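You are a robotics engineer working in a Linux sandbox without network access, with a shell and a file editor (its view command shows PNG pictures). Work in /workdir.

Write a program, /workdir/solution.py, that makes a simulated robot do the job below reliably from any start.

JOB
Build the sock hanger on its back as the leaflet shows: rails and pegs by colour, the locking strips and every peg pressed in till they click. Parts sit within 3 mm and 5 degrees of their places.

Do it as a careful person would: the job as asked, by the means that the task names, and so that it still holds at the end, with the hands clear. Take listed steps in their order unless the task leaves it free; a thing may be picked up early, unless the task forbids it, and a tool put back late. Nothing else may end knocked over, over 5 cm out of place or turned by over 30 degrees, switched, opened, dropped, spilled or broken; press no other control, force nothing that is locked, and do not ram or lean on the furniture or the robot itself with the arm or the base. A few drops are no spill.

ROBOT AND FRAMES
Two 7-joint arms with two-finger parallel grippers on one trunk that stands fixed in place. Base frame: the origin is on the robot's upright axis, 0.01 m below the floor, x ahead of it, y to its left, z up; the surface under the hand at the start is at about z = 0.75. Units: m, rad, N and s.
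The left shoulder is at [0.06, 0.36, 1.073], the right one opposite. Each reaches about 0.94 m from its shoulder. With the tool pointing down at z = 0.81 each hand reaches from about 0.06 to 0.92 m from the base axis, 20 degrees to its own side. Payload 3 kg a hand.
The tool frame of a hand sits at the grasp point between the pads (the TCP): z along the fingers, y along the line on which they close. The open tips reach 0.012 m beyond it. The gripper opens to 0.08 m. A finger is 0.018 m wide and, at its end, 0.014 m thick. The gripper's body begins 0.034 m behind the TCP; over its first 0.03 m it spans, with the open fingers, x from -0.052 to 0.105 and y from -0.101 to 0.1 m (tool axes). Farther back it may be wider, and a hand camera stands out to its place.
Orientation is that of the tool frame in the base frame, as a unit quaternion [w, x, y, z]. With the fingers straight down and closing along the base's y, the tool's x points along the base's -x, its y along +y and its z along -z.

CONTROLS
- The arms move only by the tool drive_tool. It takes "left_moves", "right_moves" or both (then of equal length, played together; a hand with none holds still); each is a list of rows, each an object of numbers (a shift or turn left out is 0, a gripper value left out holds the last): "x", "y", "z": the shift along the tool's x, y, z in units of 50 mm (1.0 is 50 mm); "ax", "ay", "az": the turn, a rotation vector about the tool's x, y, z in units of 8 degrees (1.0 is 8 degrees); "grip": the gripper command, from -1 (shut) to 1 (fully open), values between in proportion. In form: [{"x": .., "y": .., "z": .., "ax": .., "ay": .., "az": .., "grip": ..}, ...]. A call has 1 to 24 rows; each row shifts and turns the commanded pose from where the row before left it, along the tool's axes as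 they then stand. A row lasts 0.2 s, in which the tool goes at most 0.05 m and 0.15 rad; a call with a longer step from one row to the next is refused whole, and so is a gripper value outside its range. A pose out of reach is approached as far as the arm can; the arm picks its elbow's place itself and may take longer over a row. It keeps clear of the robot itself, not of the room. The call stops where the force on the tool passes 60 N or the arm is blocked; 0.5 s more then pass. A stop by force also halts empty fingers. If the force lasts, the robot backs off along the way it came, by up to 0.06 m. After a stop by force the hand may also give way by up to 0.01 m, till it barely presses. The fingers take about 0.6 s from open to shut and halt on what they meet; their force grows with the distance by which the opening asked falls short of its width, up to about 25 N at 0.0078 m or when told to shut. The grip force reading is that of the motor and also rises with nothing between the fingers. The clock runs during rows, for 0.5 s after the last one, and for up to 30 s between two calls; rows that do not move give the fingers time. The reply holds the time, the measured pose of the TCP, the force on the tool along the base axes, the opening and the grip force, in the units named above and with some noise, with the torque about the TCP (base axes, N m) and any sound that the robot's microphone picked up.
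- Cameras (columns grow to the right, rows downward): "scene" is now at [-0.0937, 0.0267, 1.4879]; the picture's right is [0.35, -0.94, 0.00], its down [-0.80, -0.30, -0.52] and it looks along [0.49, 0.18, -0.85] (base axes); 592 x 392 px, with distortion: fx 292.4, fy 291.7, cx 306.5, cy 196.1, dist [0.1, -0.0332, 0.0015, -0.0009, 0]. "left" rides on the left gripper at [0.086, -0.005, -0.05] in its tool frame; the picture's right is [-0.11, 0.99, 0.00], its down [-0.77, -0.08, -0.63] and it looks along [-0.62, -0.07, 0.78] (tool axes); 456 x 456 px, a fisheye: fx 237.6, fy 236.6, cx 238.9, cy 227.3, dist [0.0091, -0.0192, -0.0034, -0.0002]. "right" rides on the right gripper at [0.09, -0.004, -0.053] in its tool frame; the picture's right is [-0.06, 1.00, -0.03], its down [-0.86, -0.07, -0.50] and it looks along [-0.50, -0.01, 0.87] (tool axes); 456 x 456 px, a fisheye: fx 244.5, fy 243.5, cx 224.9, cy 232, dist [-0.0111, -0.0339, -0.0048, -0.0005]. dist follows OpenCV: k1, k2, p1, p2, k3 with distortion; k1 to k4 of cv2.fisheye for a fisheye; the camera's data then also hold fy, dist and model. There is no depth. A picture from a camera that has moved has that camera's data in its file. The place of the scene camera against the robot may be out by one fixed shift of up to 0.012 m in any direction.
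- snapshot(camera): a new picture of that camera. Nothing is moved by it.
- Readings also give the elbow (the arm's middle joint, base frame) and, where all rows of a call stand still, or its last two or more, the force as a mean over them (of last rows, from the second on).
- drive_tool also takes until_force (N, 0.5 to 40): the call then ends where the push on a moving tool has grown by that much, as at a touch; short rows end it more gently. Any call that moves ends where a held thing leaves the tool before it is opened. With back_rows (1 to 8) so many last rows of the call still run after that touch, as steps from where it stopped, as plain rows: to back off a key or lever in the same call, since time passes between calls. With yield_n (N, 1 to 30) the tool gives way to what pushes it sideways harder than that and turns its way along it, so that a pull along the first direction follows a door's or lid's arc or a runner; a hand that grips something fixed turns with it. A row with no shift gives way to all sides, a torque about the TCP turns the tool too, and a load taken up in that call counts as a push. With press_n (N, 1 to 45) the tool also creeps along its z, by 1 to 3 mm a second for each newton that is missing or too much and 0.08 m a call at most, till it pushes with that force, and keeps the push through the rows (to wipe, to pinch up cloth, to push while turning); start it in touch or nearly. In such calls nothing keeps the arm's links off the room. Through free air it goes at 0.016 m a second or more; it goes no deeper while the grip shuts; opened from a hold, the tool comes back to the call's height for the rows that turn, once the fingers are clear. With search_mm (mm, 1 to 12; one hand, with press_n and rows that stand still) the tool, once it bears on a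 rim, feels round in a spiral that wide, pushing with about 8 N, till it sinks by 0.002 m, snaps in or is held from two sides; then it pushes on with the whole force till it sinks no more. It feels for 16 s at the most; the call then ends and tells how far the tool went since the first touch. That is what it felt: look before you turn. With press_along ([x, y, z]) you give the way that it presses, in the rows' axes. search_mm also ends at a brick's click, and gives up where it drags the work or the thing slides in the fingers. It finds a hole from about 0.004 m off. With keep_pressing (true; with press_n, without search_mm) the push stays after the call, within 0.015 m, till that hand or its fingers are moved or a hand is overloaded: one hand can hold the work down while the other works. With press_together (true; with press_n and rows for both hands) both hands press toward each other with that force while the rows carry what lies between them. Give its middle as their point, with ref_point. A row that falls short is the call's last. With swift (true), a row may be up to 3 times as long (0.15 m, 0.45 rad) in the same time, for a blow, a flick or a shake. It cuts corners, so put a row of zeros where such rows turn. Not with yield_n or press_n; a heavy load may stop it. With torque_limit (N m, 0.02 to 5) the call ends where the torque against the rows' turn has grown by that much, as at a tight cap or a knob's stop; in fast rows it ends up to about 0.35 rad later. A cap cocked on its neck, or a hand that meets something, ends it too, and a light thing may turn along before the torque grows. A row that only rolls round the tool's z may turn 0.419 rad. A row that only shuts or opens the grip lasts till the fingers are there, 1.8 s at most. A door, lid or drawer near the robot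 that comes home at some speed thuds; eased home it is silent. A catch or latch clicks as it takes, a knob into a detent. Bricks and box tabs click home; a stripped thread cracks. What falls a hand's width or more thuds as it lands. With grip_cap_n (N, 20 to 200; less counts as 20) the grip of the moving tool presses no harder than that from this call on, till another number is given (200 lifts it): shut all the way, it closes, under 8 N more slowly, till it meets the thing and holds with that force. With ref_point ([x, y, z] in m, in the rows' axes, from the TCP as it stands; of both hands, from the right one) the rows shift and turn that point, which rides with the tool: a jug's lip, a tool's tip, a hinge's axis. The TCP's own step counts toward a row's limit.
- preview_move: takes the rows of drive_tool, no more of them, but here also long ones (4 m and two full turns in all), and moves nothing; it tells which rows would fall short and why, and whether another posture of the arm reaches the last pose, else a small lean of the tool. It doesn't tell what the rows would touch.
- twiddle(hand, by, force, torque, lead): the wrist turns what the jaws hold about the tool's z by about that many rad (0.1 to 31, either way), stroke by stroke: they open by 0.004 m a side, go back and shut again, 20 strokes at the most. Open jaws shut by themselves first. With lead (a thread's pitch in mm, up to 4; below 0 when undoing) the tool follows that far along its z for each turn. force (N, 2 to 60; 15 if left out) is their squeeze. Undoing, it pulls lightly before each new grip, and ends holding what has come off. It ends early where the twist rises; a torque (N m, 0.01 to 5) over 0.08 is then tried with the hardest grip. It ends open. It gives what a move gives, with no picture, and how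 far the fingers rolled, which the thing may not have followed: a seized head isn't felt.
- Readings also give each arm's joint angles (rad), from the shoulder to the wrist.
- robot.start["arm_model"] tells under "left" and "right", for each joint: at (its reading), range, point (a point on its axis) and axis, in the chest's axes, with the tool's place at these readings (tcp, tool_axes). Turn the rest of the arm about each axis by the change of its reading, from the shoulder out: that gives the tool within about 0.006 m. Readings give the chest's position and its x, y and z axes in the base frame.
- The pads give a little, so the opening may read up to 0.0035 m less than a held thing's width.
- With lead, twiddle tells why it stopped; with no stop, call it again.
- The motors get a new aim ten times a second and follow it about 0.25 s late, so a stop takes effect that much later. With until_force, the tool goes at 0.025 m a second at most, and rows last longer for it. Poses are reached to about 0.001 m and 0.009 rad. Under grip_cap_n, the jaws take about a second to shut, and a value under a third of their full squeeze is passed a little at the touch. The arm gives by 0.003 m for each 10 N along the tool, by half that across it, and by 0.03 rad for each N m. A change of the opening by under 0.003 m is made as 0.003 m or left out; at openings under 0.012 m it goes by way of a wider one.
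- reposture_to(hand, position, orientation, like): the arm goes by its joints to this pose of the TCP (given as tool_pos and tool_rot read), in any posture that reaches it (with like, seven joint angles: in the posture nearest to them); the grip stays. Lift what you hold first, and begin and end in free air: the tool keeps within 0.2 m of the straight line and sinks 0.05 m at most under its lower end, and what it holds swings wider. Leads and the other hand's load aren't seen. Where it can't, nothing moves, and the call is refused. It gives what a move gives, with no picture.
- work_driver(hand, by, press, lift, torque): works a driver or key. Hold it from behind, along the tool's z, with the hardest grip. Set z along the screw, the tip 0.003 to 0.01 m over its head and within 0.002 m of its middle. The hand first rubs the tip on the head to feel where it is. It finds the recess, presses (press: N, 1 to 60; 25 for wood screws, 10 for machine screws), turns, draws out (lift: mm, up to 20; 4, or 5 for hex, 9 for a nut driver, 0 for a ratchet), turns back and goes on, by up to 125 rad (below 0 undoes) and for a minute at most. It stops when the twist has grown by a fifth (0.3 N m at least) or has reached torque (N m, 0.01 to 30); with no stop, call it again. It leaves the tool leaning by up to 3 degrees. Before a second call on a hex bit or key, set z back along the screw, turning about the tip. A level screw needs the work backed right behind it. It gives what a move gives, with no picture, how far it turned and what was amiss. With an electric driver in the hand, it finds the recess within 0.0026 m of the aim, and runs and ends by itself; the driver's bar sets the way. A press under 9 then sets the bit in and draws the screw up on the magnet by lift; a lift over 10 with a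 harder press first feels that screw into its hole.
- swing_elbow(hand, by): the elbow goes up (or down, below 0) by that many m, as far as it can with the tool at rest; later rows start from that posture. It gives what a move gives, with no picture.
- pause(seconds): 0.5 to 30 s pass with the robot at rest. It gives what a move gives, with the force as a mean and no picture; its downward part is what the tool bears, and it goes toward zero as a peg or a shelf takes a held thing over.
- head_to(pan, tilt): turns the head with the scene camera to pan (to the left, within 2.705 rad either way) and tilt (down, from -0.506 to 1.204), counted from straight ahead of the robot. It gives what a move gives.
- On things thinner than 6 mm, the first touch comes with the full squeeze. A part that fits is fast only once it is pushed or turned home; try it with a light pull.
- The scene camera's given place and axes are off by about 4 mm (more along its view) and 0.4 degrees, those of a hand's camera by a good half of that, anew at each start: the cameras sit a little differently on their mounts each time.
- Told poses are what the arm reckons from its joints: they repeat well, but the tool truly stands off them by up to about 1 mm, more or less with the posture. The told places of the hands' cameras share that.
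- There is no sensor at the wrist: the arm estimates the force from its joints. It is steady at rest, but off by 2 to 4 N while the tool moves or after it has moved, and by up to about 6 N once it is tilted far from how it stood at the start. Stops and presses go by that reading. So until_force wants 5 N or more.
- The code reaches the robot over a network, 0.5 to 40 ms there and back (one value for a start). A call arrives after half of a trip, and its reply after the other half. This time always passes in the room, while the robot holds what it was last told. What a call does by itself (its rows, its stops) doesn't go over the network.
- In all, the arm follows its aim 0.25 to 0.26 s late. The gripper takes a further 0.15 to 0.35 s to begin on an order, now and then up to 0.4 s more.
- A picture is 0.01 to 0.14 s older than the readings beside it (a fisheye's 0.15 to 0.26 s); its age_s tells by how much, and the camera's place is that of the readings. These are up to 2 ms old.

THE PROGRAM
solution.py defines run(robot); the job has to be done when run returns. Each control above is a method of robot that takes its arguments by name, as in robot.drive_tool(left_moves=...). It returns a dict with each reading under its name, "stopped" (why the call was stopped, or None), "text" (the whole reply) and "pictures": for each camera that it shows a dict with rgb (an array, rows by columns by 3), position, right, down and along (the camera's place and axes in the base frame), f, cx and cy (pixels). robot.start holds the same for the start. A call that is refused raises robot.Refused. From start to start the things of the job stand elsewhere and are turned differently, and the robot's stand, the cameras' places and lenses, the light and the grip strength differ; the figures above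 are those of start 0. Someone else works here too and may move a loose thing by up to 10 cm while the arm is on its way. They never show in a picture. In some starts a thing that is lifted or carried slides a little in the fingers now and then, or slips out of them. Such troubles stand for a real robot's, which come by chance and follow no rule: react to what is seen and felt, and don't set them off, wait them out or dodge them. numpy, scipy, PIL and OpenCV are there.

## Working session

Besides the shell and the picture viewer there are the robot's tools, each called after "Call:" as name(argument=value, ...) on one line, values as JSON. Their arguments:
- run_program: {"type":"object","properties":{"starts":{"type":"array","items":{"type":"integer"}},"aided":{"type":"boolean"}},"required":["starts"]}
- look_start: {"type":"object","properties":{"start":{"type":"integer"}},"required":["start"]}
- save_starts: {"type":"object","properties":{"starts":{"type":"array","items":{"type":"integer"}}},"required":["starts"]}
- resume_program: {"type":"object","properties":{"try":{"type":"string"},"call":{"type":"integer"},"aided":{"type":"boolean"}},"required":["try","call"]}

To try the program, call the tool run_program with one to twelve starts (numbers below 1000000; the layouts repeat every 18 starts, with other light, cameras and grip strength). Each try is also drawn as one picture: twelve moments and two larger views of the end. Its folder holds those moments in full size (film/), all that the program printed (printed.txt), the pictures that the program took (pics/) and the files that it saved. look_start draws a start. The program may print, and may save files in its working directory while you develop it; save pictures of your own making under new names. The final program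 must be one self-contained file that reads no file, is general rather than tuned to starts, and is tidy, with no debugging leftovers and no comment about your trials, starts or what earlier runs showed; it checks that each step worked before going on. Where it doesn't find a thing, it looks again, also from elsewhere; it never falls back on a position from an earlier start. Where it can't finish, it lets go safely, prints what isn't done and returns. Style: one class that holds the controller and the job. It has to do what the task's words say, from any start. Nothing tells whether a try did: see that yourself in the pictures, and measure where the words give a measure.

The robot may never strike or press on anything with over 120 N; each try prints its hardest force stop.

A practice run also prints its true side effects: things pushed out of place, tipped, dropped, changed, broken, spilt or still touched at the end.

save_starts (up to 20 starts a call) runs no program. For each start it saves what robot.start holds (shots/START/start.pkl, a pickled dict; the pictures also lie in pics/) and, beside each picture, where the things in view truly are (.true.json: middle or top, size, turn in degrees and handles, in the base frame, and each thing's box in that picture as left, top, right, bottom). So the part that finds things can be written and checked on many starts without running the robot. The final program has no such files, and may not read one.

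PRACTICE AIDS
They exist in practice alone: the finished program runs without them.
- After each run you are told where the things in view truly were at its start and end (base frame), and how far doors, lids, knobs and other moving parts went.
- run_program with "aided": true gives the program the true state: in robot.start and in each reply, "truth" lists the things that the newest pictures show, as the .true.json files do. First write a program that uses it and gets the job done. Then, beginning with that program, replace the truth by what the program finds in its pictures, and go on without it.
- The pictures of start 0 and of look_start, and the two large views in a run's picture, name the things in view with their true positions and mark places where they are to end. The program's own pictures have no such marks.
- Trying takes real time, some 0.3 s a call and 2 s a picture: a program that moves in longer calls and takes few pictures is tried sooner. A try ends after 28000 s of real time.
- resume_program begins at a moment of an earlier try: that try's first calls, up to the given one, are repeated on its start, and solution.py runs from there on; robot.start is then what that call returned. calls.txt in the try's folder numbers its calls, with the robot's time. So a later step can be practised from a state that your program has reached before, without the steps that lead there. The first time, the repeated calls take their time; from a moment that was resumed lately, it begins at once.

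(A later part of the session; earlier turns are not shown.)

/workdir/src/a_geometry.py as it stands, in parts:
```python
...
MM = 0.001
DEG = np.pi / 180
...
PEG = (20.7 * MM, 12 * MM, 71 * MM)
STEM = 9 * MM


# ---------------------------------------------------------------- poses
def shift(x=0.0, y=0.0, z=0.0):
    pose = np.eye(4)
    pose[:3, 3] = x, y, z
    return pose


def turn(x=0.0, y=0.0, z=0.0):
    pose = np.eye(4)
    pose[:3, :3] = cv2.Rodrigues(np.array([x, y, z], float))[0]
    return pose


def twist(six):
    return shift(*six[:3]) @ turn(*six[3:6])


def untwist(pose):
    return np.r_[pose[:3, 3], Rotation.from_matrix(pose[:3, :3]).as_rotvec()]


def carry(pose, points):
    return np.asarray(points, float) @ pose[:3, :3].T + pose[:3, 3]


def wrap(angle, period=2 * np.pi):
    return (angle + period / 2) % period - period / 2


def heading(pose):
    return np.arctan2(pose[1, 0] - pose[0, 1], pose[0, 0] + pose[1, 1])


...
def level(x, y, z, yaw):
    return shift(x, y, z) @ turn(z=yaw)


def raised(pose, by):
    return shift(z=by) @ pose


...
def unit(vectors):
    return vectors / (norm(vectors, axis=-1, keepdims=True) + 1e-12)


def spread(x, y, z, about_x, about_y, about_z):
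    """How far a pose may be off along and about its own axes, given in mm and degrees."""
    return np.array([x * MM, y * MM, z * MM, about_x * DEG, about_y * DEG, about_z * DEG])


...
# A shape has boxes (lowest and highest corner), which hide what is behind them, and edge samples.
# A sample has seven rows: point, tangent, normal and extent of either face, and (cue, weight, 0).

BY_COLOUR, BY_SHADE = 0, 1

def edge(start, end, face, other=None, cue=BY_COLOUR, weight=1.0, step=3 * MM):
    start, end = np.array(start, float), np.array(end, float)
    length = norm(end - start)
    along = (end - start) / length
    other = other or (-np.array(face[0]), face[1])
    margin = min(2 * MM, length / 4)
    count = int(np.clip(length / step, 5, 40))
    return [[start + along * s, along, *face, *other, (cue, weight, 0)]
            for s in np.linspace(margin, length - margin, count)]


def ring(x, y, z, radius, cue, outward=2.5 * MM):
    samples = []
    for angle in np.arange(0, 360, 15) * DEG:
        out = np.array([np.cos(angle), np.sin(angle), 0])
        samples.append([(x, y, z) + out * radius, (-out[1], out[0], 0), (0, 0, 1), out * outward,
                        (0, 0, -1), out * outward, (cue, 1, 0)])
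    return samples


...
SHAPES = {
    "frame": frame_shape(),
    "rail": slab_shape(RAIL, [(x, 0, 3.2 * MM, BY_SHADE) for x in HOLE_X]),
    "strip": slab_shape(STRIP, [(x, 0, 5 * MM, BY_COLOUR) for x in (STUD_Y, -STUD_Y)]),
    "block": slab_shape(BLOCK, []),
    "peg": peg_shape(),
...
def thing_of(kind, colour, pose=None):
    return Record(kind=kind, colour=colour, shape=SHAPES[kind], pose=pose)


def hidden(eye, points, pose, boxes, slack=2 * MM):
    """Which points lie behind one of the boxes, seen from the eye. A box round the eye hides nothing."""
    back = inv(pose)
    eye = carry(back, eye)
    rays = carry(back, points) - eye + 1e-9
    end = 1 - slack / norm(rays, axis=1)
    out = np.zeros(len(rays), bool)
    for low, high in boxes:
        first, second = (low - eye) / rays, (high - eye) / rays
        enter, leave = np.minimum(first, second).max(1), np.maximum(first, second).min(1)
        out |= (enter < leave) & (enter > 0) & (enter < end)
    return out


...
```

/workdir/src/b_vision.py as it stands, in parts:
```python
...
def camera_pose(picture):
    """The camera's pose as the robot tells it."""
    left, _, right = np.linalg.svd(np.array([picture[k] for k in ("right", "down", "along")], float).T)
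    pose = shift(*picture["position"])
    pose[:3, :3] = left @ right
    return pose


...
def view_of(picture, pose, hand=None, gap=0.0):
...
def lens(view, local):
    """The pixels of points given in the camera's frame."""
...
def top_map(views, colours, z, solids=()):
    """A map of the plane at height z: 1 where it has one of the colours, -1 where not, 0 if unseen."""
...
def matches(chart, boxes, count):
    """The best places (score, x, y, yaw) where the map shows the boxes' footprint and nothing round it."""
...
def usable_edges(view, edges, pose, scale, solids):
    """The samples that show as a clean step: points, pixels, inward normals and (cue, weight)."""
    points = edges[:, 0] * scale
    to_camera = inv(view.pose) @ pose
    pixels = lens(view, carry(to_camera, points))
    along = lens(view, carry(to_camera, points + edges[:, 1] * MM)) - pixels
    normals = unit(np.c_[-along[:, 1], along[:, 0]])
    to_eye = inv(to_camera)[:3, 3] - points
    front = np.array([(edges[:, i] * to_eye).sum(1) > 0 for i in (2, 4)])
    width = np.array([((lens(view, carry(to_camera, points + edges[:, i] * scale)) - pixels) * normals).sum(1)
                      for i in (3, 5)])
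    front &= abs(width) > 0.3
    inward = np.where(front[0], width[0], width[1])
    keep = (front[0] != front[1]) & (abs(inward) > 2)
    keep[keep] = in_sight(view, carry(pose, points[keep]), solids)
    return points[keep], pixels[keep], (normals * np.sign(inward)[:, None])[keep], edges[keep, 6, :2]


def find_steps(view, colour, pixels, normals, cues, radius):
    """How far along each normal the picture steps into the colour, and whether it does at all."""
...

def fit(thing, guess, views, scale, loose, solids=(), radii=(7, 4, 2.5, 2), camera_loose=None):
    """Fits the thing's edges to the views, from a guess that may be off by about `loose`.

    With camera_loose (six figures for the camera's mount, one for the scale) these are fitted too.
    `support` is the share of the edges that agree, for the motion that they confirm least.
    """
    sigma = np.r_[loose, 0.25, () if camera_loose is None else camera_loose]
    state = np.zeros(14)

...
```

View /workdir/tmp/a.png

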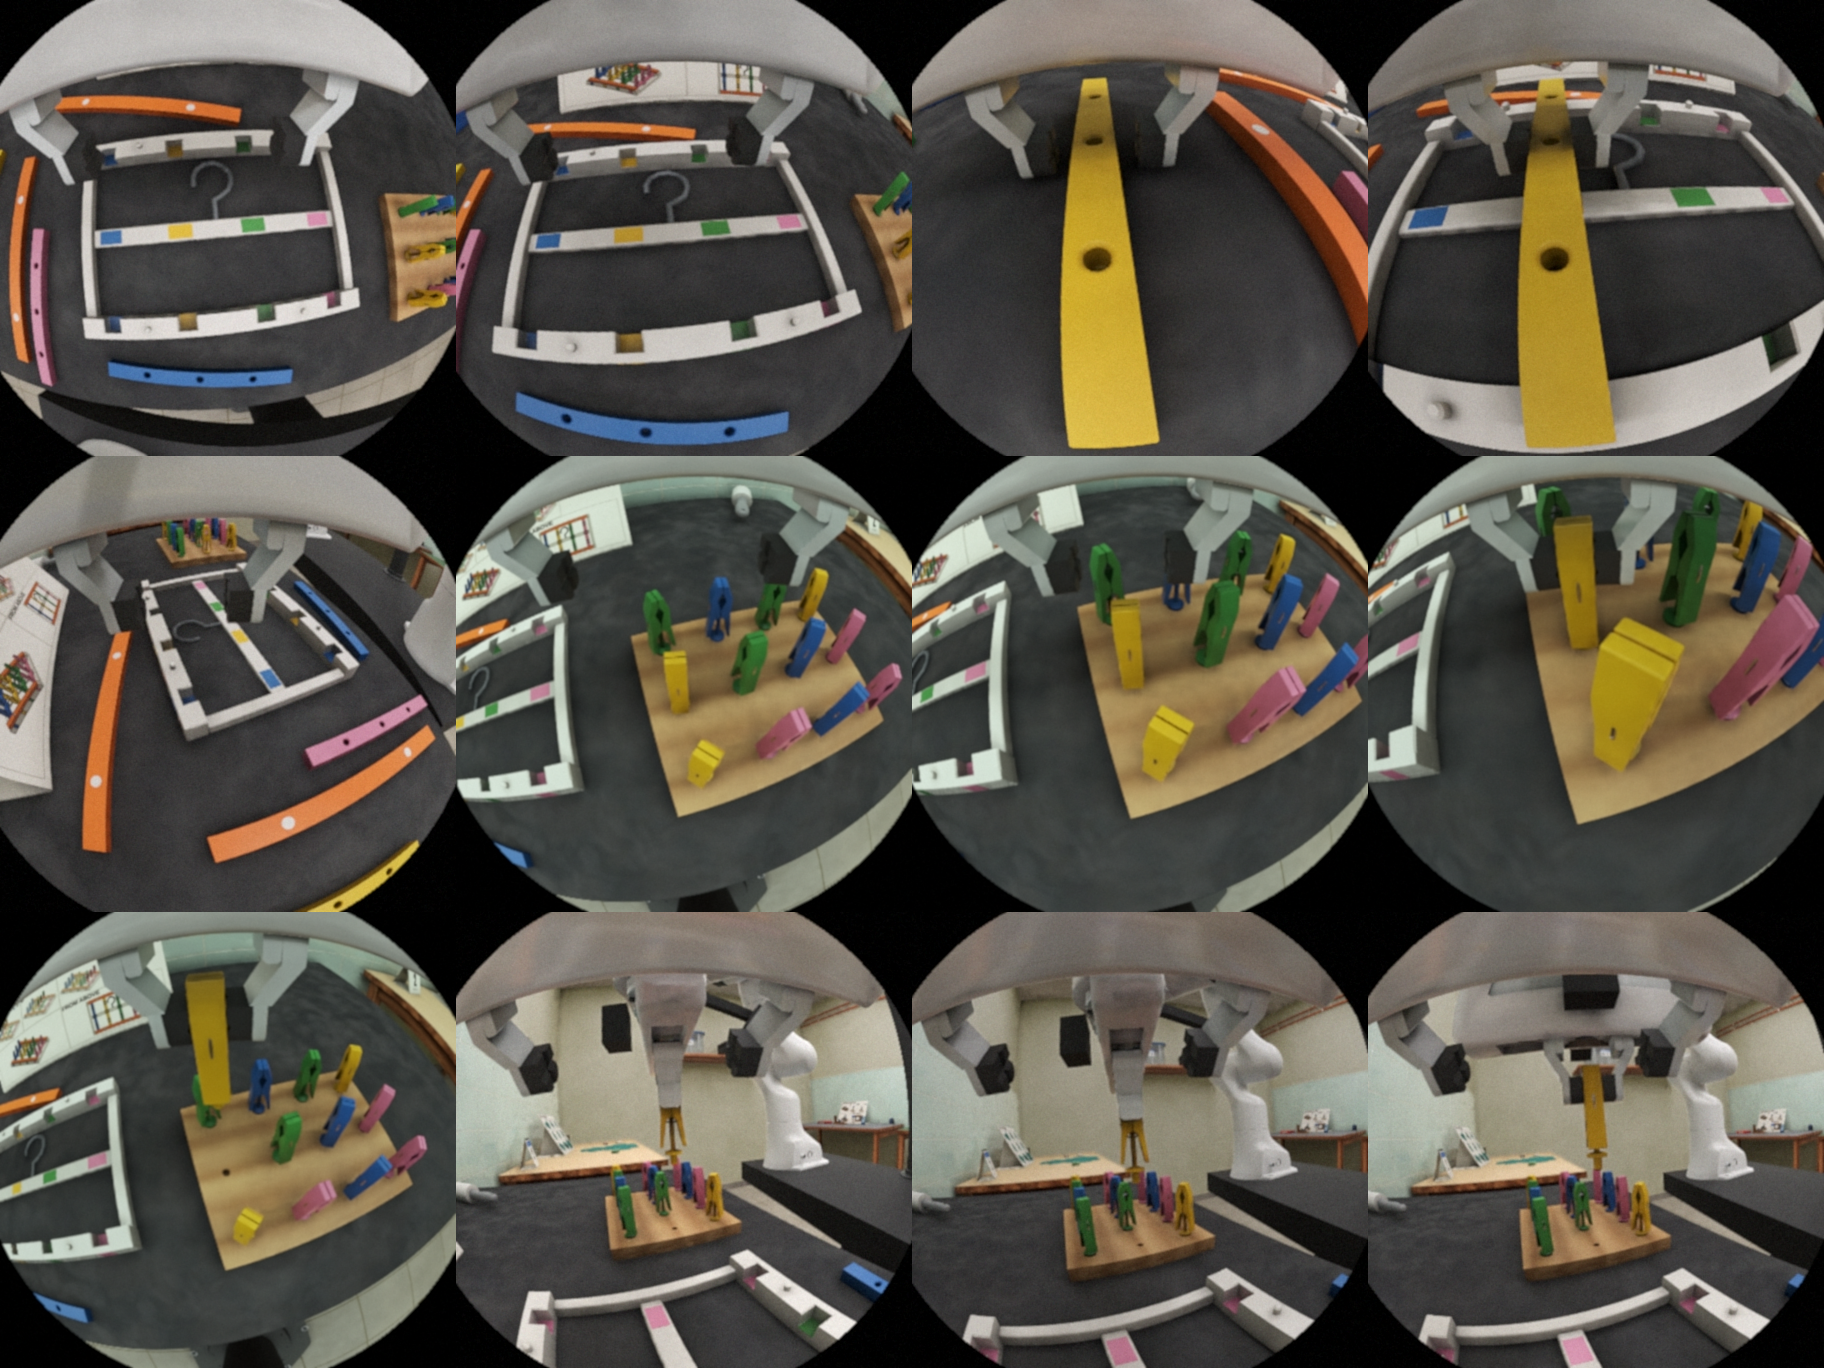

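```bash
cd /workdir && cut -c1-130 runs/004_start18/printed.txt | head -110; cat runs/003_start0/pics/$(ls runs/003_start0/pics | grep json | grep -v true | sed -n 8p); grep -n "grip\|force" runs/003_start0/printed.txt | head -20
```

```text
go left [0.65 0.17 0.88] err [ 0.3  0.1 -0.2] [0.08 0.14 0.06] F [-1.7, 0.2, 0.5] t 2.1 None []
arrive [-0.31 -0.06  0.2 ] [-0.14  0.08 -0.06] [-1.7, 0.2, 0.5] 2.1
zero [-0.18  0.13 -0.2 ] [-0.14  0.08 -0.06] [-0.8, -0.4, -0.3] 2.8
y+0.25 [-0.18  0.13 -0.3 ] [-0.14  0.08 -0.06] [-0.8, -0.4, -0.4] 3.7
y+0.25 [-0.18  0.13 -0.3 ] [-0.14  0.08 -0.06] [-0.8, -0.1, -0.5] 4.6
y+0.25 [-0.11  0.62 -0.2 ] [-0.14  0.08  0.05] [0.0, 0.2, 0.6] 5.5
y+0.25 [-0.07  0.76  0.1 ] [-0.14  0.08  0.05] [-0.1, 0.1, 0.6] 6.4
y+0.25 [-0.07  0.76  0.  ] [-0.14  0.08  0.05] [-0.1, 0.1, 0.5] 7.3
y+0.25 [-0.42  1.82 -0.3 ] [-0.14  0.08  0.05] [-0.6, -0.1, -0.5] 8.2
y+0.25 [-0.34  1.87 -0.2 ] [-0.14  0.08  0.05] [-0.5, -0.2, -0.6] 9.1
y+0.25 [-0.34  1.87 -0.3 ] [-0.14  0.08  0.05] [-0.4, -0.1, -0.3] 10.0
y+0.25 [-0.34  1.87 -0.3 ] [-0.14  0.08  0.05] [-0.6, -0.1, -0.3] 10.9
y+0.25 [-0.34  1.87 -0.3 ] [-0.14  0.08  0.05] [-0.6, 0.0, -0.3] 11.8
y+0.25 [-0.41  2.63 -0.1 ] [-0.14  0.08  0.05] [-0.7, 0.2, -0.6] 12.8
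y+0.25 [-0.32  2.67 -0.1 ] [-0.14  0.08  0.05] [-1.1, 0.1, -0.5] 13.7
y-0.25 [-0.32  2.67 -0.1 ] [-0.14  0.08  0.05] [-0.9, 0.3, -0.5] 14.6
y-0.25 [-0.32  2.67 -0.1 ] [-0.14  0.08  0.05] [-1.0, 0.1, -0.4] 15.5
y-0.25 [-0.24  1.69  0.  ] [-0.14  0.08  0.05] [-0.9, -0.6, -0.1] 16.4
y-0.25 [-0.33  1.64 -0.1 ] [-0.14  0.08  0.05] [-0.9, -0.6, -0.2] 17.3
y-0.25 [-0.24  1.69 -0.1 ] [-0.14  0.08  0.05] [-0.9, -0.7, -0.1] 18.2
y-0.25 [-0.33  1.64 -0.1 ] [-0.14  0.08  0.05] [-0.9, -0.6, -0.1] 19.1
y-0.25 [-0.33  1.64 -0.1 ] [-0.14  0.08  0.05] [-1.0, -0.7, -0.1] 20.0
y-0.25 [-0.11  0.62 -0.1 ] [-0.14  0.08  0.05] [-0.7, 0.5, 0.6] 20.9
x+1 [ 0.83  0.57 -0.2 ] [-0.14  0.08  0.05] [-0.1, 0.3, -0.1] 21.8
x+1 [ 1.63  0.78 -0.3 ] [-0.14  0.08  0.05] [-0.3, 0.2, 0.7] 22.7
x+1 [ 2.66  0.77 -0.3 ] [-0.14  0.08  0.05] [-0.9, 0.5, 0.9] 23.6
x+1 [ 3.9   0.99 -0.5 ] [-0.14  0.08  0.05] [0.0, 0.6, 0.5] 24.5
x-1 [ 2.66  0.77 -0.2 ] [-0.14  0.08  0.05] [-1.1, 0.0, 0.7] 25.4
x-1 [ 1.62  1.   -0.3 ] [-0.14  0.08  0.05] [-0.8, 0.1, 0.2] 26.3
x-1 [ 0.65  0.69 -0.3 ] [-0.14  0.08 -0.06] [-1.0, -0.4, -0.5] 27.2
x-1 [-0.48  0.88 -0.2 ] [-0.14  0.08  0.05] [-1.1, -0.4, 0.1] 28.1
loop .1745 [-0.18  1.16 -0.5 ] [-0.03  0.11 -0.06] [-1.3, 0.8, 0.7] 29.6
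loop .1745 [-0.63  1.36  0.  ] [-0.06  0.22 -0.06] [0.3, -1.0, 0.4] 31.1
loop .1745 [-0.65  1.81 -0.1 ] [-0.06  0.22 -0.06] [-0.5, 0.1, -0.3] 32.6
loop .1745 [-0.53  2.22  0.  ] [ 0.05  0.25 -0.06] [-0.6, -1.5, 1.5] 34.1
loop .1745 [-0.7   2.12 -0.4 ] [ 0.06 -0.22  0.05] [-0.6, -0.5, 0.4] 35.6
loop .1745 [-0.34  1.87 -0.4 ] [ 0.06 -0.22 -0.06] [-0.9, -1.2, 0.2] 37.1
loop .1745 [-0.26  2.36 -0.3 ] [ 0.06 -0.22 -0.06] [-0.8, -0.3, -0.3] 38.6
loop .1745 [-0.32  2.67 -0.7 ] [ 0.06 -0.22 -0.06] [-0.7, 0.1, 0.5] 40.1
az+.125 [-0.19  2.63 -0.6 ] [ 0.06 -0.22 -0.06] [-0.5, 0.2, 0.5] 41.0
az+.125 [-0.19  2.63 -0.6 ] [ 0.06 -0.22 -0.06] [-0.7, 0.1, 0.6] 41.9
az+.125 [-0.23  2.72 -0.6 ] [ 0.17 -0.19  0.41] [-0.3, -0.6, 0.6] 42.8
az+.125 [-0.19  2.63 -0.6 ] [ 0.17 -0.19  0.41] [-0.4, -0.7, 0.5] 43.7
az+.125 [-0.19  2.63 -0.6 ] [ 0.17 -0.19  0.41] [-0.4, -0.4, 0.4] 44.6
az+.125 [-0.19  2.63 -0.6 ] [ 0.17 -0.19  0.41] [-0.4, -0.6, 0.5] 45.5
az+.125 [-0.19  2.63 -0.6 ] [ 0.17 -0.19  0.41] [-0.4, -0.5, 0.5] 46.4
az+.125 [-0.19  2.63 -0.6 ] [ 0.06 -0.22  0.99] [-0.4, -0.3, 0.8] 47.3
y+.25 with z [-0.09  2.46 -0.2 ] [0.   0.   0.99] [0.6, -0.2, 0.4] 48.5
y+.25 with z [-0.15  2.99 -0.8 ] [ 0.03 -0.11  0.99] [-0.5, 0.1, 0.0] 49.5
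y+.25 with z [-0.21  3.3  -0.7 ] [0.   0.   0.99] [-0.1, -0.9, -2.0] 50.6
y+.25 with z [0.07 3.   0.1 ] [0.   0.   0.99] [-0.7, 0.6, -0.5] 51.8
y+.25 with z [ 0.17  3.85 -0.6 ] [ 0.03 -0.11  0.99] [-0.9, -0.7, 0.2] 52.9
y+.25 with z [-0.    3.76 -0.3 ] [0.   0.   0.99] [-1.2, -0.9, -0.9] 54.0
y+.25 ref [ 0.09  3.81 -0.3 ] [0.   0.   0.99] [-1.3, -0.7, -0.9] 54.9
y+.25 ref [ 0.09  3.81 -0.3 ] [0.   0.   0.99] [-1.2, -1.0, -1.0] 55.8
y+.25 ref [ 0.09  3.81 -0.3 ] [0.   0.   0.99] [-1.4, -0.8, -0.7] 56.7
y+.25 ref [ 0.09  3.81 -0.3 ] [0.   0.   0.99] [-1.4, -0.9, -0.9] 57.6
y+.25 ref [ 0.14  4.75 -0.5 ] [0.   0.   0.99] [-0.5, -1.4, -0.5] 58.5
y+.25 ref [ 0.14  4.75 -0.4 ] [0.   0.   0.99] [-0.5, -1.3, -0.5] 59.4
repost 0.00 0.00 [ 0.26  0.14 -0.5 ] [0.   0.   0.05] [-1.4, 0.0, 1.5] 60.1
[0.199, 0.464, 0.117, 1.951, -0.08, 0.73, 0.864]
   down 10 [0.09 0.05 9.7 ] [ 0.03 -0.11  0.16] [0.4, -0.4, 0.3] 61.0
   up 10 [ 0.36 -0.03  0.3 ] [ 0.03 -0.11  0.05] [-0.3, 0.6, -0.5] 61.9
repost 0.25 0.12 [ 0.32 -0.17  0.1 ] [ 0.03 -0.11  0.05] [-0.2, 0.5, -0.1] 62.6
[0.201, 0.466, 0.117, 1.951, -0.08, 0.728, 0.862]
   down 10 [ 0.18  0.1  10.4 ] [ 0.03 -0.11  0.16] [-0.6, 0.1, 0.3] 63.5
   up 10 [0.44 0.24 0.4 ] [ 0.03 -0.11  0.05] [-0.2, 0.5, 0.5] 64.4
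repost 0.50 0.24 [0.35 0.19 0.4 ] [ 0.03 -0.11  0.05] [0.0, 0.5, 0.5] 65.2
[0.201, 0.466, 0.115, 1.953, -0.079, 0.726, 0.862]
   down 10 [ 0.17  0.32 10.2 ] [ 0.03 -0.11  0.16] [-0.7, -0.2, 0.4] 66.0
   up 10 [0.17 0.32 0.6 ] [ 0.03 -0.11  0.05] [-0.1, 0.2, -0.6] 67.0
repost 0.75 0.36 [0.17 0.32 0.6 ] [ 0.03 -0.11  0.05] [-0.1, 0.5, -0.7] 67.7
[0.201, 0.466, 0.115, 1.953, -0.079, 0.726, 0.86]
   down 10 [0.33 0.86 9.9 ] [ 0.03 -0.11  0.16] [0.1, -1.0, 0.6] 68.6
   up 10 [0.02 0.58 0.3 ] [ 0.03 -0.11  0.05] [-0.1, -0.6, -0.3] 69.5
repost 1.00 0.48 [0.02 0.58 0.3 ] [ 0.03 -0.11  0.63] [-0.3, 0.1, 0.4] 70.2
[0.201, 0.464, 0.115, 1.955, -0.079, 0.726, 0.852]
   down 10 [ 0.08  1.52 10.3 ] [ 0.03 -0.11  0.52] [-1.7, 0.3, 0.4] 71.1
   up 10 [ 0.24  0.81 -0.2 ] [ 0.03 -0.11  0.63] [0.0, -0.1, -0.5] 72.0
repost 1.25 0.60 [0.28 0.95 0.  ] [ 0.03 -0.11  0.63] [0.1, 0.0, -0.4] 72.7
[0.201, 0.463, 0.115, 1.955, -0.079, 0.726, 0.852]
   down 10 [ 0.44  1.49 10.3 ] [ 0.03 -0.11  0.63] [-0.8, -0.5, 1.3] 73.6
   up 10 [0.08 1.52 0.  ] [ 0.03 -0.11  0.52] [-0.4, -1.5, 0.0] 74.5
repost 1.50 0.72 [0.08 1.52 0.1 ] [ 0.03 -0.11  0.52] [-0.3, -1.5, -0.1] 75.2
[0.201, 0.463, 0.113, 1.957, -0.077, 0.726, 0.85]
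   down 10 [ 0.22  1.26 10.4 ] [ 0.03 -0.11  0.52] [0.0, -0.1, 0.6] 76.1
   up 10 [0.13 1.44 0.2 ] [ 0.03 -0.11  0.52] [-0.6, -1.3, -0.3] 77.0
repost 1.75 0.84 [0.13 1.44 0.3 ] [ 0.03 -0.11  0.52] [-0.5, -1.3, -0.3] 77.7
[0.202, 0.463, 0.113, 1.957, -0.077, 0.726, 0.85]
   down 10 [ 0.11  1.88 10.2 ] [ 0.03 -0.11  0.63] [-0.6, -1.0, 0.3] 78.6
   up 10 [0.21 1.71 0.1 ] [ 0.03 -0.11  0.52] [-0.1, -1.0, -0.4] 79.5
{'stopped': None, 'text': 'left hand would fall short: row 1 (row 1: the arm is stretched; short by 0.157 m and 0.0 rad; no clear 
{'stopped': None, 'text': 'every row is in reach', 'every row is in reach': '', 'pictures': {}}
{'stopped': None, 'text': 'every row is in reach', 'every row is in reach': '', 'pictures': {}}
{"position": [0.4516, 0.1886, 0.8892], "right": [-0.9928, -0.118, -0.0179], "down": [-0.1088, 0.8316, 0.5446], "along": [-0.0493, 0.5427, -0.8385], "f": 237.6, "cx": 238.9, "cy": 227.3, "fy": 236.6, "dist": [0.0091, -0.0192, -0.0034, -0.0002], "model": "fisheye", "age_s": 0.239}49:grip left 0.035 0.0355 0.1 [0.6, -0.7, -0.5] 57.5 None
52:grip left 0 0.0165 24.8 [0.5, -0.1, -0.1] 63.1 None
58:go left [0.416 0.62  0.76 ] err [ 0.  -1.   4.5] [-0.22 -0.12  0.04] F [-0.7, 0.5, 1.2] t 77.1 stopped in row 2 (left hand): the force on the tool changed by as much as was asked; the commanded pose now lies on the row's line, as far along as the tool got []
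62:left_wrist_force: [-0.7, 0.5, 1.2]
65:left_grasp_force: 25.1
70:right_wrist_force: [-1.3, -1.0, 0.1]
73:right_grasp_force: 0.1
80:stopped in row 2 (left hand): the force on the tool changed by as much as was asked; the commanded pose now lies on the row's line, as far along as the tool got
81:grip left 0.035 0.0355 0.0 [0.3, 1.1, -0.6] 78.6 None
86:grip right 0.035 0.035 0.0 [-2.1, -1.4, -1.8] 88.8 None
89:grip right 0 0.0128 24.8 [-1.3, -0.8, -0.3] 94.2 None
93:grip left 0.08 0.0799 0.0 [0.6, 0.5, 0.1] 102.9 None
95:go left [0.459  0.1434 0.9207] err [ 8.4 29.6 11. ] [-4.9  -0.41  0.65] F [0.7, 3.2, 0.8] t 106.7 stopped in row 2 (right hand): the force on the tool passed its limit at 67 N (the readings are from after the stop) (hand on the other arm); the commanded pose is now the measured one []
```

```bash
cd /workdir && df -h . | tail -1 && python3 - <<'E'
import re
g=open('src/a_geometry.py').read()
# samples carry only a cue; add leaflet shape
g=g.replace('''# A sample has seven rows: point, tangent, normal and extent of either face, and (cue, weight, 0).''','''# A sample has seven rows: point, tangent, normal and extent of either face, and (cue, 0, 0).''')
g=g.replace("cue=BY_COLOUR, weight=1.0, step=3 * MM):","cue=BY_COLOUR, step=3 * MM):").replace("(cue, weight, 0)]","(cue, 0, 0)]").replace("(cue, 1, 0)]","(cue, 0, 0)]")
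g=g.replace('''STEM = 9 * MM
''','''STEM = 9 * MM
LEAFLET_WIDTH, LEAFLET_HEIGHT, LEAFLET_LEAN = 430 * MM, 300 * MM, 15 * DEG
''')
g=g.replace('''    return Record(kind=kind, colour=colour, shape=SHAPES[kind], pose=pose)''','''    return Record(kind=kind, colour=colour, shape=SHAPES[kind], pose=pose, base=None, done=False)''')
g=g.replace('''    end = 1 - slack / norm(rays, axis=1)
    out = np.zeros(len(rays), bool)
    for low, high in boxes:
        first, second = (low - eye) / rays, (high - eye) / rays
        enter, leave = np.minimum(first, second).max(1), np.maximum(first, second).min(1)
        out |= (enter < leave) & (enter > 0) & (enter < end)
    return out
''','''    first, second = ((boxes[:, None, i] - eye) / rays for i in (0, 1))
    enter, leave = np.minimum(first, second).max(2), np.maximum(first, second).min(2)
    return ((enter < leave) & (enter > 0) & (enter < 1 - slack / norm(rays, axis=1))).any(0)
''')
open('src/a_geometry.py','w').write(g)
v=open('src/b_vision.py').read()
i=v.index('def fit(')
v=v[:i]+'''def fit(things, guess, views, scale, loose, solids=(), radii=(7, 4, 2.5, 2), camera_loose=()):
    """Fits the edges of things that move as one, from a guess at the pose of the first of them.

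    The guess may be off by about `loose`. With camera_loose (six figures for the camera's mount,
    one for the scale) these are fitted too. `support` is the share of the edges that agree, for
    the motion in the plane that they confirm least.
    """
    sigma = np.r_[loose, 0.25, camera_loose]
    state = np.zeros(14)
    places = [np.eye(4)] + [inv(things[0].pose) @ thing.pose for thing in things[1:]]

    def misses(values, seen):
        body, mount = guess @ twist(values), twist(values[7:13])
        return np.concatenate([
            ((lens(view, carry(inv(view.pose @ mount) @ body, points * (scale + values[13])))
              - target) * normals).sum(1) - values[6] for view, points, target, normals in seen])

    for radius in radii:
        pose, size = guess @ twist(state), scale + state[13]
        own = [(pose @ place, thing.shape.boxes * size) for thing, place in zip(things, places)]
        seen, found = [], [np.zeros(0, bool)]
        for view, (i, thing) in product(views, enumerate(things)):
            moved = Record(**{**vars(view), "pose": view.pose @ twist(state[7:13])})
            others = own if thing.kind == "frame" else own[:i] + own[i + 1:]
            points, pixels, normals, cues = usable_edges(moved, thing.shape.edges, own[i][0], size,
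                                                         [*solids, *others])
            if len(points):
                offset, hit = find_steps(view, thing.colour, pixels, normals, cues, radius)
                target = pixels + offset[:, None] * normals
                seen.append((view, carry(places[i], points) / size, target, normals))
                found.append(hit)
        found = np.concatenate(found)
        if found.sum() < 12:
            return Record(pose=guess, support=0.0, share=0.0, count=len(found), mount=np.eye(4), scale=scale)
        miss = misses(state, seen)
        slopes = np.array([(misses(state + 1e-3 * s * np.eye(14)[i], seen) - miss) * 1e3
                           for i, s in enumerate(sigma)]).T
        before = state[:len(sigma)] / sigma
        step = np.zeros(len(sigma))
        for tolerance in np.geomspace(radius / 2, max(0.35, radius / 8), 6):
            trust = found / (1 + ((miss + slopes @ step) / tolerance) ** 2) ** 1.5 / 0.6 ** 2
            step = -np.linalg.solve((slopes.T * trust) @ slopes + np.eye(len(sigma)),
                                    slopes.T @ (trust * miss) + before)
        state[:len(sigma)] += step * sigma
    agrees = found & (abs(miss + slopes @ step) < 0.8)
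    planar = unit(slopes[:, [0, 1, 5]] / sigma[[0, 1, 5]] * (1, 1, 4 / things[0].shape.size[:2].max()))
    whole, part = planar.T @ planar, planar[agrees].T @ planar[agrees]
    support = np.linalg.eigvals(np.linalg.solve(whole + 0.05 * np.eye(3), part)).real.min()
    return Record(pose=guess @ twist(state), support=support, share=agrees.mean(), count=len(agrees),
                  mount=twist(state[7:13]), scale=scale + state[13])
'''
v=v.replace('points, pixels, inward normals and (cue, weight)."""','points, pixels, inward normals and cues."""').replace("edges[keep, 6, :2]","edges[keep, 6, 0]")
open('src/b_vision.py','w').write(v)
E
ls runs/003_start0/pics | head -20; head -12 runs/003_start0/calls.txt | cut -c1-200; sed -n 58,80p runs/003_start0/printed.txt | cut -c1-150
```

```text
/dev/vda        252G  1.5G   80G   2% /
000_left.json
000_left.png
000_right.json
000_right.png
000_scene.json
000_scene.png
046_left.json
046_left.png
050_left.json
050_left.png
053_left.json
053_left.png
057_left.json
057_left.png
060_left.json
060_left.png
064_left.json
064_left.png
067_left.json
067_left.png
1 1.9 s drive_tool
2 2.9 s pause
3 3.9 s pause
4 4.7 s drive_tool
5 5.4 s drive_tool
6 6.1 s drive_tool
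7 6.8 s drive_tool
8 7.5 s drive_tool
9 8.2 s drive_tool
10 8.9 s drive_tool
11 9.6 s drive_tool
12 10.3 s drive_tool
go left [0.416 0.62  0.76 ] err [ 0.  -1.   4.5] [-0.22 -0.12  0.04] F [-0.7, 0.5, 1.2] t 77.1 stopped in row 2 (left hand): the force on the tool cha
time: 77.1
left_tool_pos: [0.416, 0.619, 0.7645]
left_tool_rot: [0.001, -0.044, 0.999, -0.002]
left_wrist_force: [-0.7, 0.5, 1.2]
left_moment: [-0.06, -0.18, -0.08]
left_finger_gap: 0.0165
left_grasp_force: 25.1
left_joint angles: [-0.52, 0.4, -0.077, 2.55, 0.175, 0.197, -0.674]
left_elbow: [0.2289, 0.464, 1.332]
right_tool_pos: [0.6054, -0.1382, 1.0086]
right_tool_rot: [0.0, 0.0, 1.0, 0.0]
right_wrist_force: [-1.3, -1.0, 0.1]
right_moment: [0.06, -0.11, 0.02]
right_finger_gap: 0.0801
right_grasp_force: 0.1
right_joint angles: [0.29, 0.185, 0.099, 1.998, -0.023, 0.96, 0.401]
right_elbow: [0.1912, -0.3121, 1.3679]
left joints allow a turn about the tool's z of: [4.014, -3.491]
chest position: [-0.0, 0.0001, 1.0728]
chest axes: [[1.0, 0.0, 0.0001], [0.0, 1.0, 0.0], [-0.0001, 0.0, 1.0]]
head pan, tilt: [0.363, 1.023]
stopped in row 2 (left hand): the force on the tool changed by as much as was asked; the commanded pose now lies on the row's line, as far along as th
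```

```bash
cd /workdir && cat > src/c_reach.py <<'E'


# ---------------------------------------------------------------- the arms

HANDS = ("left", "right")
SIDE = {"left": 1, "right": -1}
ROW_KEYS, ROW_UNITS = ("x", "y", "z", "ax", "ay", "az"), spread(50, 50, 50, 8, 8, 8)
FULLY_OPEN = 80 * MM
SHORTEST_SPAN, LONGEST_SPAN = 0.2126, 0.7194


def shoulder(hand):
    return np.array([0.06, 0.36 * SIDE[hand], 1.073])


def bearing(hand, pose):
    x, y, _ = pose[:3, 3] - shoulder(hand)
    return np.arctan2(y, x)


def wrist_span(hand, pose):
    """The distance from the shoulder to the wrist with the hand at this pose."""
    x, y, z = carry(inv(pose), shoulder(hand))
    return np.hypot(np.hypot(x, y) - 0.088, z - 0.207)


def wrist_roll(hand, pose):
    """About how far the last joint stands from the middle of its range."""
    return wrap(heading(pose) - bearing(hand, pose) + SIDE[hand] * 45 * DEG)


def reach_margin(hand, pose):
    span = wrist_span(hand, pose)
    return min(LONGEST_SPAN - span, span - SHORTEST_SPAN, 0.1 * (2.55 - abs(wrist_roll(hand, pose))))


def within_reach(hand, pose, margin=12 * MM):
    """The pose, shifted toward or away from the shoulder as far as the arm needs."""
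    outward = np.array([np.cos(bearing(hand, pose)), np.sin(bearing(hand, pose))])
    for _ in range(6):
        span = wrist_span(hand, pose)
        pose = shift(*outward * (np.clip(span, SHORTEST_SPAN + margin, LONGEST_SPAN - margin) - span)) @ pose
    return pose


def straight(start, end, stride):
    """The poses after start on the straight way to end, each within one row of the last."""
    six = untwist(inv(start) @ end)
    count = int(max(norm(six[:3]) / stride, norm(six[3:]) / 0.14)) + 1
    return [start @ twist(six * (i + 1) / count) for i in range(count)]


def sweep(hand, start, end):
    """Poses from start to end that turn the hand the way round that its wrist allows."""
    angle = (wrist_roll(hand, end) - wrist_roll(hand, start)) + (bearing(hand, end) - bearing(hand, start))
    first, last = (np.r_[pose[:3, 3], untwist(pose @ turn(z=-heading(pose)))[3:]] for pose in (start, end))
    count = int(max(norm((last - first)[:3]) / 0.04, (abs(angle) + norm((last - first)[3:])) / 0.135)) + 2
    return [twist(first + (last - first) * s) @ turn(z=heading(start) + angle * s)
            for s in np.linspace(0, 1, count)]
E
cat > src/d_job.py <<'E'


# ---------------------------------------------------------------- the job

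class HangerBuilder:
    def __init__(self, robot):
        self.robot = robot
        self.reading = robot.start
        self.mounts = dict.fromkeys((*HANDS, "scene"), np.eye(4))
        self.scale, self.table = 1.0, 0.745
        self.frame = thing_of("frame", "white")

    def read(self, hand, name):
        return self.reading[f"{hand}_{name}"]

    def pose(self, hand):
        pose = shift(*self.read(hand, "tool_pos"))
        pose[:3, :3] = Rotation.from_quat(np.roll(self.read(hand, "tool_rot"), -1)).as_matrix()
        return pose @ TOOL_TO_HAND

    def drive(self, hand, way=(), gap=None, stride=45 * MM, still=0, **options):
        """Moves the hand through the poses. Returns why it was stopped, or None."""
        poses = [self.pose(hand)]
        for pose in way:
            poses += straight(poses[-1], pose, stride)
        tools = [pose @ TOOL_TO_HAND for pose in poses]
        rows = [dict(zip(ROW_KEYS, (untwist(inv(a) @ b) / ROW_UNITS).tolist())) for a, b in zip(tools, tools[1:])]
        rows += [{} for _ in range(still if rows else max(still, 1))]
        if gap is not None:
            rows[0]["grip"] = float(np.clip(2 * gap / FULLY_OPEN - 1, -1, 1))
        for first in range(0, len(rows), 24):
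            self.reading = self.robot.drive_tool(**{f"{hand}_moves": rows[first:first + 24]}, **options)
            if self.reading["stopped"]:
                break
        return self.reading["stopped"]

    def travel(self, hand, goal, gap=None):
        way = [within_reach(hand, pose) for pose in sweep(hand, self.pose(hand), goal)[1:]]
        self.drive(hand, way, gap, still=2)

    def park(self, hand):
        yaw = 65 * DEG * SIDE[hand]
        self.travel(hand, level(*shoulder(hand), yaw) @ shift(0.46, 0, -0.03))

    def look(self, camera):
        picture = self.robot.snapshot(camera=camera)["pictures"][camera]
        pose = camera_pose(picture) @ self.mounts[camera]
        if camera == "scene":
            return view_of(picture, pose)
        return view_of(picture, pose, self.pose(camera), self.read(camera, "finger_gap"))

    def find_frame(self, view):
        chart = top_map([view], ["white"], self.table + FRAME_TOP / 2)
        (_, x, y, yaw), scale = max((matches(chart, self.frame.shape.boxes * k, 1)[0], k)
                                    for k in (0.9, 0.97, 1.04, 1.11))
        result = fit([self.frame], level(x, y, self.table, yaw), [view], scale, spread(8, 8, 20, 0.3, 0.3, 3),
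                     radii=(9, 6, 4, 2, 2))
        self.frame.pose = level(x, y, self.table, yaw)
        return result.support > 0.5

    def frame_views(self, hand):
        views = []
        centre = level(*self.frame.pose[:3, 3], bearing(hand, self.frame.pose))
        for height, yaw, pitch, roll in ((0.17, 0, 22, 0), (0.14, 70, 8, 0), (0.15, 25, 0, 20), (0.11, 0, 0, 0),
                                         (0.15, -25, 0, -20), (0.14, -70, 8, 0)):
            self.travel(hand, raised(centre, height) @ turn(z=yaw * DEG) @ turn(roll * DEG, pitch * DEG)
                        @ shift(x=0.02 + height * pitch * DEG), FULLY_OPEN)
            views.append(self.look(hand))
        return views


def run(robot):
    HangerBuilder(robot).build()
E
cat > dev/wrap.py <<'E'


# ================================================================ development only
import pickle as _pickle, traceback as _traceback


class Tap:
    """Logs every call."""
    def __init__(self, robot):
        self._robot, self.start, self.Refused = robot, robot.start, robot.Refused
        self.n, self.last, self.shots, self.tag = 0, robot.start, [], ''
        self.file = open('trace.txt', 'w')

    def note(self, *a):
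        print(*a, file=self.file, flush=True)

    def __getattr__(self, name):
        def call(**kw):
            self.n += 1
            try:
                r = getattr(self._robot, name)(**kw)
            except self.Refused as e:
                self.note(self.n, name, 'REFUSED', e)
                raise
            if name == 'snapshot':
                self.shots.append(dict(n=self.n, tag=self.tag, cam=kw['camera'], pic=r['pictures'][kw['camera']], truth=r.get('truth'),
                                       reading={k: v for k, v in self.last.items() if k != 'pictures'}))
                self.note(self.n, 'snapshot', kw['camera'], '#%d' % (len(self.shots) - 1), self.tag)
            elif 'time' in r:
                self.last = r
                h = kw.get('hand') or ('right' if 'right_moves' in kw else 'left')
                known = set(self.start) | {'truth'}
                extra = {k: v for k, v in r.items() if k not in known and 'joints allow' not in k}
                q = r[h + '_tool_rot']
                p = np.eye(4); p[:3, :3] = Rotation.from_quat(np.roll(q, -1)).as_matrix(); p = p @ TOOL_TO_HAND
                lean = untwist(turn(z=-heading(p)) @ p)[3:5] / DEG
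                self.note(self.n, name[:5], h[0], len(kw.get(h + '_moves', ())), {k: v for k, v in kw.items() if 'moves' not in k} or '', 't', r['time'],
                          r[h + '_tool_pos'], 'yaw %.1f lean %.1f %.1f' % (heading(p) / DEG, *lean), 'F', r[h + '_wrist_force'], 'gap', r[h + '_finger_gap'], r[h + '_grasp_force'],
                          ('STOP ' + r['stopped'][:230]) if r['stopped'] else '', extra or '')
            return r
        return call


def _six(p):
    return np.array2string(untwist(p) / spread(1, 1, 1, 1, 1, 1), precision=2, suppress_small=True, max_line_width=200)


_fit = fit


def fit(things, guess, views, *a, **k):
    r = _fit(things, guess, views, *a, **k)
    TAP.note('      fit', things[0].colour, things[0].kind, len(things), 'v', len(views), 'at', np.round(r.pose[:3, 3] * 1000, 1), '%.1f' % (heading(r.pose) / DEG), 'd', _six(inv(guess) @ r.pose),
             'sup %.2f share %.2f n %d' % (r.support, r.share, r.count))
    return r


def run(robot):
    global TAP
    TAP = Tap(robot)
    job = Dev(TAP)
    try:
        job.build()
    except Exception:
        print(_traceback.format_exc()[-1500:])
    finally:
        _pickle.dump(TAP.shots, open('shots.pkl', 'wb'))
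        _pickle.dump({k: v for k, v in vars(job).items() if k not in ('robot', 'views')}, open('state.pkl', 'wb'))

E
cat > dev/x_survey.py <<'E'

class Dev(HangerBuilder):
    def build(self):
        for h in HANDS: self.park(h)
        TAP.tag = 'scene'; v = self.look('scene')
        print(self.find_frame(v))
        _, x, y, yaw = matches(top_map([v], ['wood', *COLOURS], self.table + .016), SHAPES['block'].boxes, 1)[0]
        F = self.frame.pose
        ch = top_map([v], ['wood', *COLOURS], self.table + .016)
        c = [m for m in matches(ch, SHAPES['block'].boxes, 30) if np.hypot(m[1] - F[0, 3], m[2] - F[1, 3] + .3) < .2]
        _, x, y, yaw = c[0]
        h = 'right'
        B = level(x, y, self.table, 0); B = level(x, y, self.table, bearing(h, B))
        TAP.tag = 'block'
        for height, yaw, pitch in ((0.17, -50, 8), (0.18, 0, 22), (0.17, 60, 8)):
            self.travel(h, raised(B, height) @ turn(z=yaw * DEG) @ turn(0, pitch * DEG) @ shift(x=0.02 + height * pitch * DEG)); self.look(h)
        TAP.tag = 'frame'; self.frame_views(h); self.park(h)
        h = 'left'
        TAP.tag = 'bars'
        for dy in (0.48, 0.26):
            self.travel(h, level(F[0, 3] + .04, F[1, 3] + dy, self.table + .19, 0) @ turn(y=10 * DEG)); self.look(h)
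        TAP.tag = 'frame'; self.frame_views(h)
        TAP.tag = 'rear'
        self.travel(h, level(F[0, 3] + .13, F[1, 3], self.table + .13, 0)); self.look(h)
        TAP.tag = 'leaflet'
        self.travel(h, level(F[0, 3] + .12, F[1, 3], self.table + .30, 0) @ turn(y=-38 * DEG)); self.look(h)
E
cat > dev/mk.sh <<'E'
#!/bin/sh
# mk.sh [dev class file]: builds solution.py
cd /workdir
if [ -n "$1" ]; then cat src/*.py dev/wrap.py "$@" > solution.py; else cat src/*.py > solution.py; fi
python3 -c "import ast;ast.parse(open('solution.py').read())" && wc -l solution.py
E
chmod +x dev/mk.sh; dev/mk.sh dev/x_survey.py
```

```text
722 solution.py
```

Call:
run_program(starts=[0,14])

```text
start 0: the program ran to its end; ended at 72 s after 43 calls; force stops 0; side effects: none; picture: runs/005_start0/film.png
truly, at the start (base frame, m): hanger frame middle [0.444, 0.271, 0.764], turned -76.0 degrees; blue rail middle [0.283, 0.266, 0.757], turned 6.0 degrees; yellow rail middle [0.416, 0.62, 0.757], turned -85.0 degrees; green rail middle [0.394, 0.782, 0.757], turned 108.0 degrees; pink rail middle [0.311, 0.467, 0.757], turned -82.0 degrees; blue swivel peg middle [0.411, -0.103, 0.795], turned 29.0 degrees; blue swivel peg middle [0.468, -0.09, 0.795], turned 70.0 degrees; blue swivel peg middle [0.514, -0.025, 0.795], turned -180.0 degrees; yellow swivel peg middle [0.537, -0.13, 0.795], turned 77.0 degrees; yellow swivel peg middle [0.388, 0.001, 0.795], turned 52.0 degrees; yellow swivel peg middle [0.445, 0.014, 0.795], turned -91.0 degrees; green swivel peg middle [0.502, 0.027, 0.795], turned 25.0 degrees; green swivel peg middle [0.456, -0.038, 0.795], turned 104.0 degrees; green swivel peg middle [0.525, -0.077, 0.795], turned -5.0 degrees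; pink swivel peg middle [0.399, -0.051, 0.795], turned -169.0 degrees; pink swivel peg middle [0.422, -0.155, 0.795], turned 166.0 degrees
truly, at the end (base frame, m): hanger frame middle [0.444, 0.271, 0.764], turned -76.0 degrees; blue rail middle [0.283, 0.266, 0.757], turned 6.0 degrees; yellow rail middle [0.416, 0.62, 0.757], turned -85.0 degrees; green rail middle [0.394, 0.782, 0.757], turned 108.0 degrees; pink rail middle [0.311, 0.467, 0.757], turned -82.0 degrees; blue swivel peg middle [0.411, -0.103, 0.795], turned 29.0 degrees; blue swivel peg middle [0.468, -0.09, 0.795], turned 70.0 degrees; blue swivel peg middle [0.514, -0.025, 0.795], turned -180.0 degrees; yellow swivel peg middle [0.537, -0.13, 0.795], turned 77.0 degrees; yellow swivel peg middle [0.388, 0.001, 0.795], turned 52.0 degrees; yellow swivel peg middle [0.445, 0.014, 0.795], turned -91.0 degrees; green swivel peg middle [0.502, 0.027, 0.795], turned 25.0 degrees; green swivel peg middle [0.456, -0.038, 0.795], turned 104.0 degrees; green swivel peg middle [0.525, -0.077, 0.795], turned -5.0 degrees; pink swivel peg middle [0.399, -0.051, 0.795], turned -169.0 degrees; pink swivel peg middle [0.422, -0.155, 0.795], turned 166.0 degrees
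True

start 14: the program ran to its end; ended at 72 s after 43 calls; force stops 0; side effects: none; picture: runs/005_start14/film.png
truly, at the start (base frame, m): hanger frame middle [0.631, 0.245, 0.761], turned -89.0 degrees; blue rail middle [0.669, 0.488, 0.754], turned -83.0 degrees; yellow rail middle [0.655, 0.439, 0.754], turned -88.0 degrees; green rail middle [0.563, 0.692, 0.754], turned -100.0 degrees; pink rail middle [0.48, 0.257, 0.754], turned 10.0 degrees; blue swivel peg middle [0.606, -0.1, 0.791], turned -166.0 degrees; blue swivel peg middle [0.516, -0.173, 0.791], turned -13.0 degrees; blue swivel peg middle [0.639, -0.168, 0.791], turned 119.0 degrees; yellow swivel peg middle [0.676, -0.074, 0.791], turned -25.0 degrees; yellow swivel peg middle [0.573, -0.032, 0.791], turned -153.0 degrees; yellow swivel peg middle [0.625, -0.053, 0.791], turned 173.0 degrees; green swivel peg middle [0.587, -0.147, 0.791], turned 70.0 degrees; green swivel peg middle [0.62, -0.215, 0.791], turned -15.0 degrees; green swivel peg middle [0.535, -0.126, 0.791], turned 101.0 degrees; pink swivel peg middle [0.568, -0.194, 0.791], turned 130.0 degrees; pink swivel peg middle [0.657, -0.121, 0.791], turned -17.0 degrees
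truly, at the end (base frame, m): hanger frame middle [0.631, 0.245, 0.761], turned -89.0 degrees; blue rail middle [0.669, 0.488, 0.754], turned -83.0 degrees; yellow rail middle [0.655, 0.439, 0.754], turned -88.0 degrees; green rail middle [0.563, 0.692, 0.754], turned -100.0 degrees; pink rail middle [0.48, 0.257, 0.754], turned 10.0 degrees; blue swivel peg middle [0.606, -0.1, 0.791], turned -166.0 degrees; blue swivel peg middle [0.516, -0.173, 0.791], turned -13.0 degrees; blue swivel peg middle [0.639, -0.168, 0.791], turned 119.0 degrees; yellow swivel peg middle [0.676, -0.074, 0.791], turned -25.0 degrees; yellow swivel peg middle [0.573, -0.032, 0.791], turned -153.0 degrees; yellow swivel peg middle [0.625, -0.053, 0.791], turned 173.0 degrees; green swivel peg middle [0.587, -0.147, 0.791], turned 70.0 degrees; green swivel peg middle [0.62, -0.215, 0.791], turned -15.0 degrees; green swivel peg middle [0.535, -0.126, 0.791], turned 101.0 degrees; pink swivel peg middle [0.568, -0.194, 0.791], turned 130.0 degrees; pink swivel peg middle [0.657, -0.121, 0.791], turned -17.0 degrees
True
```

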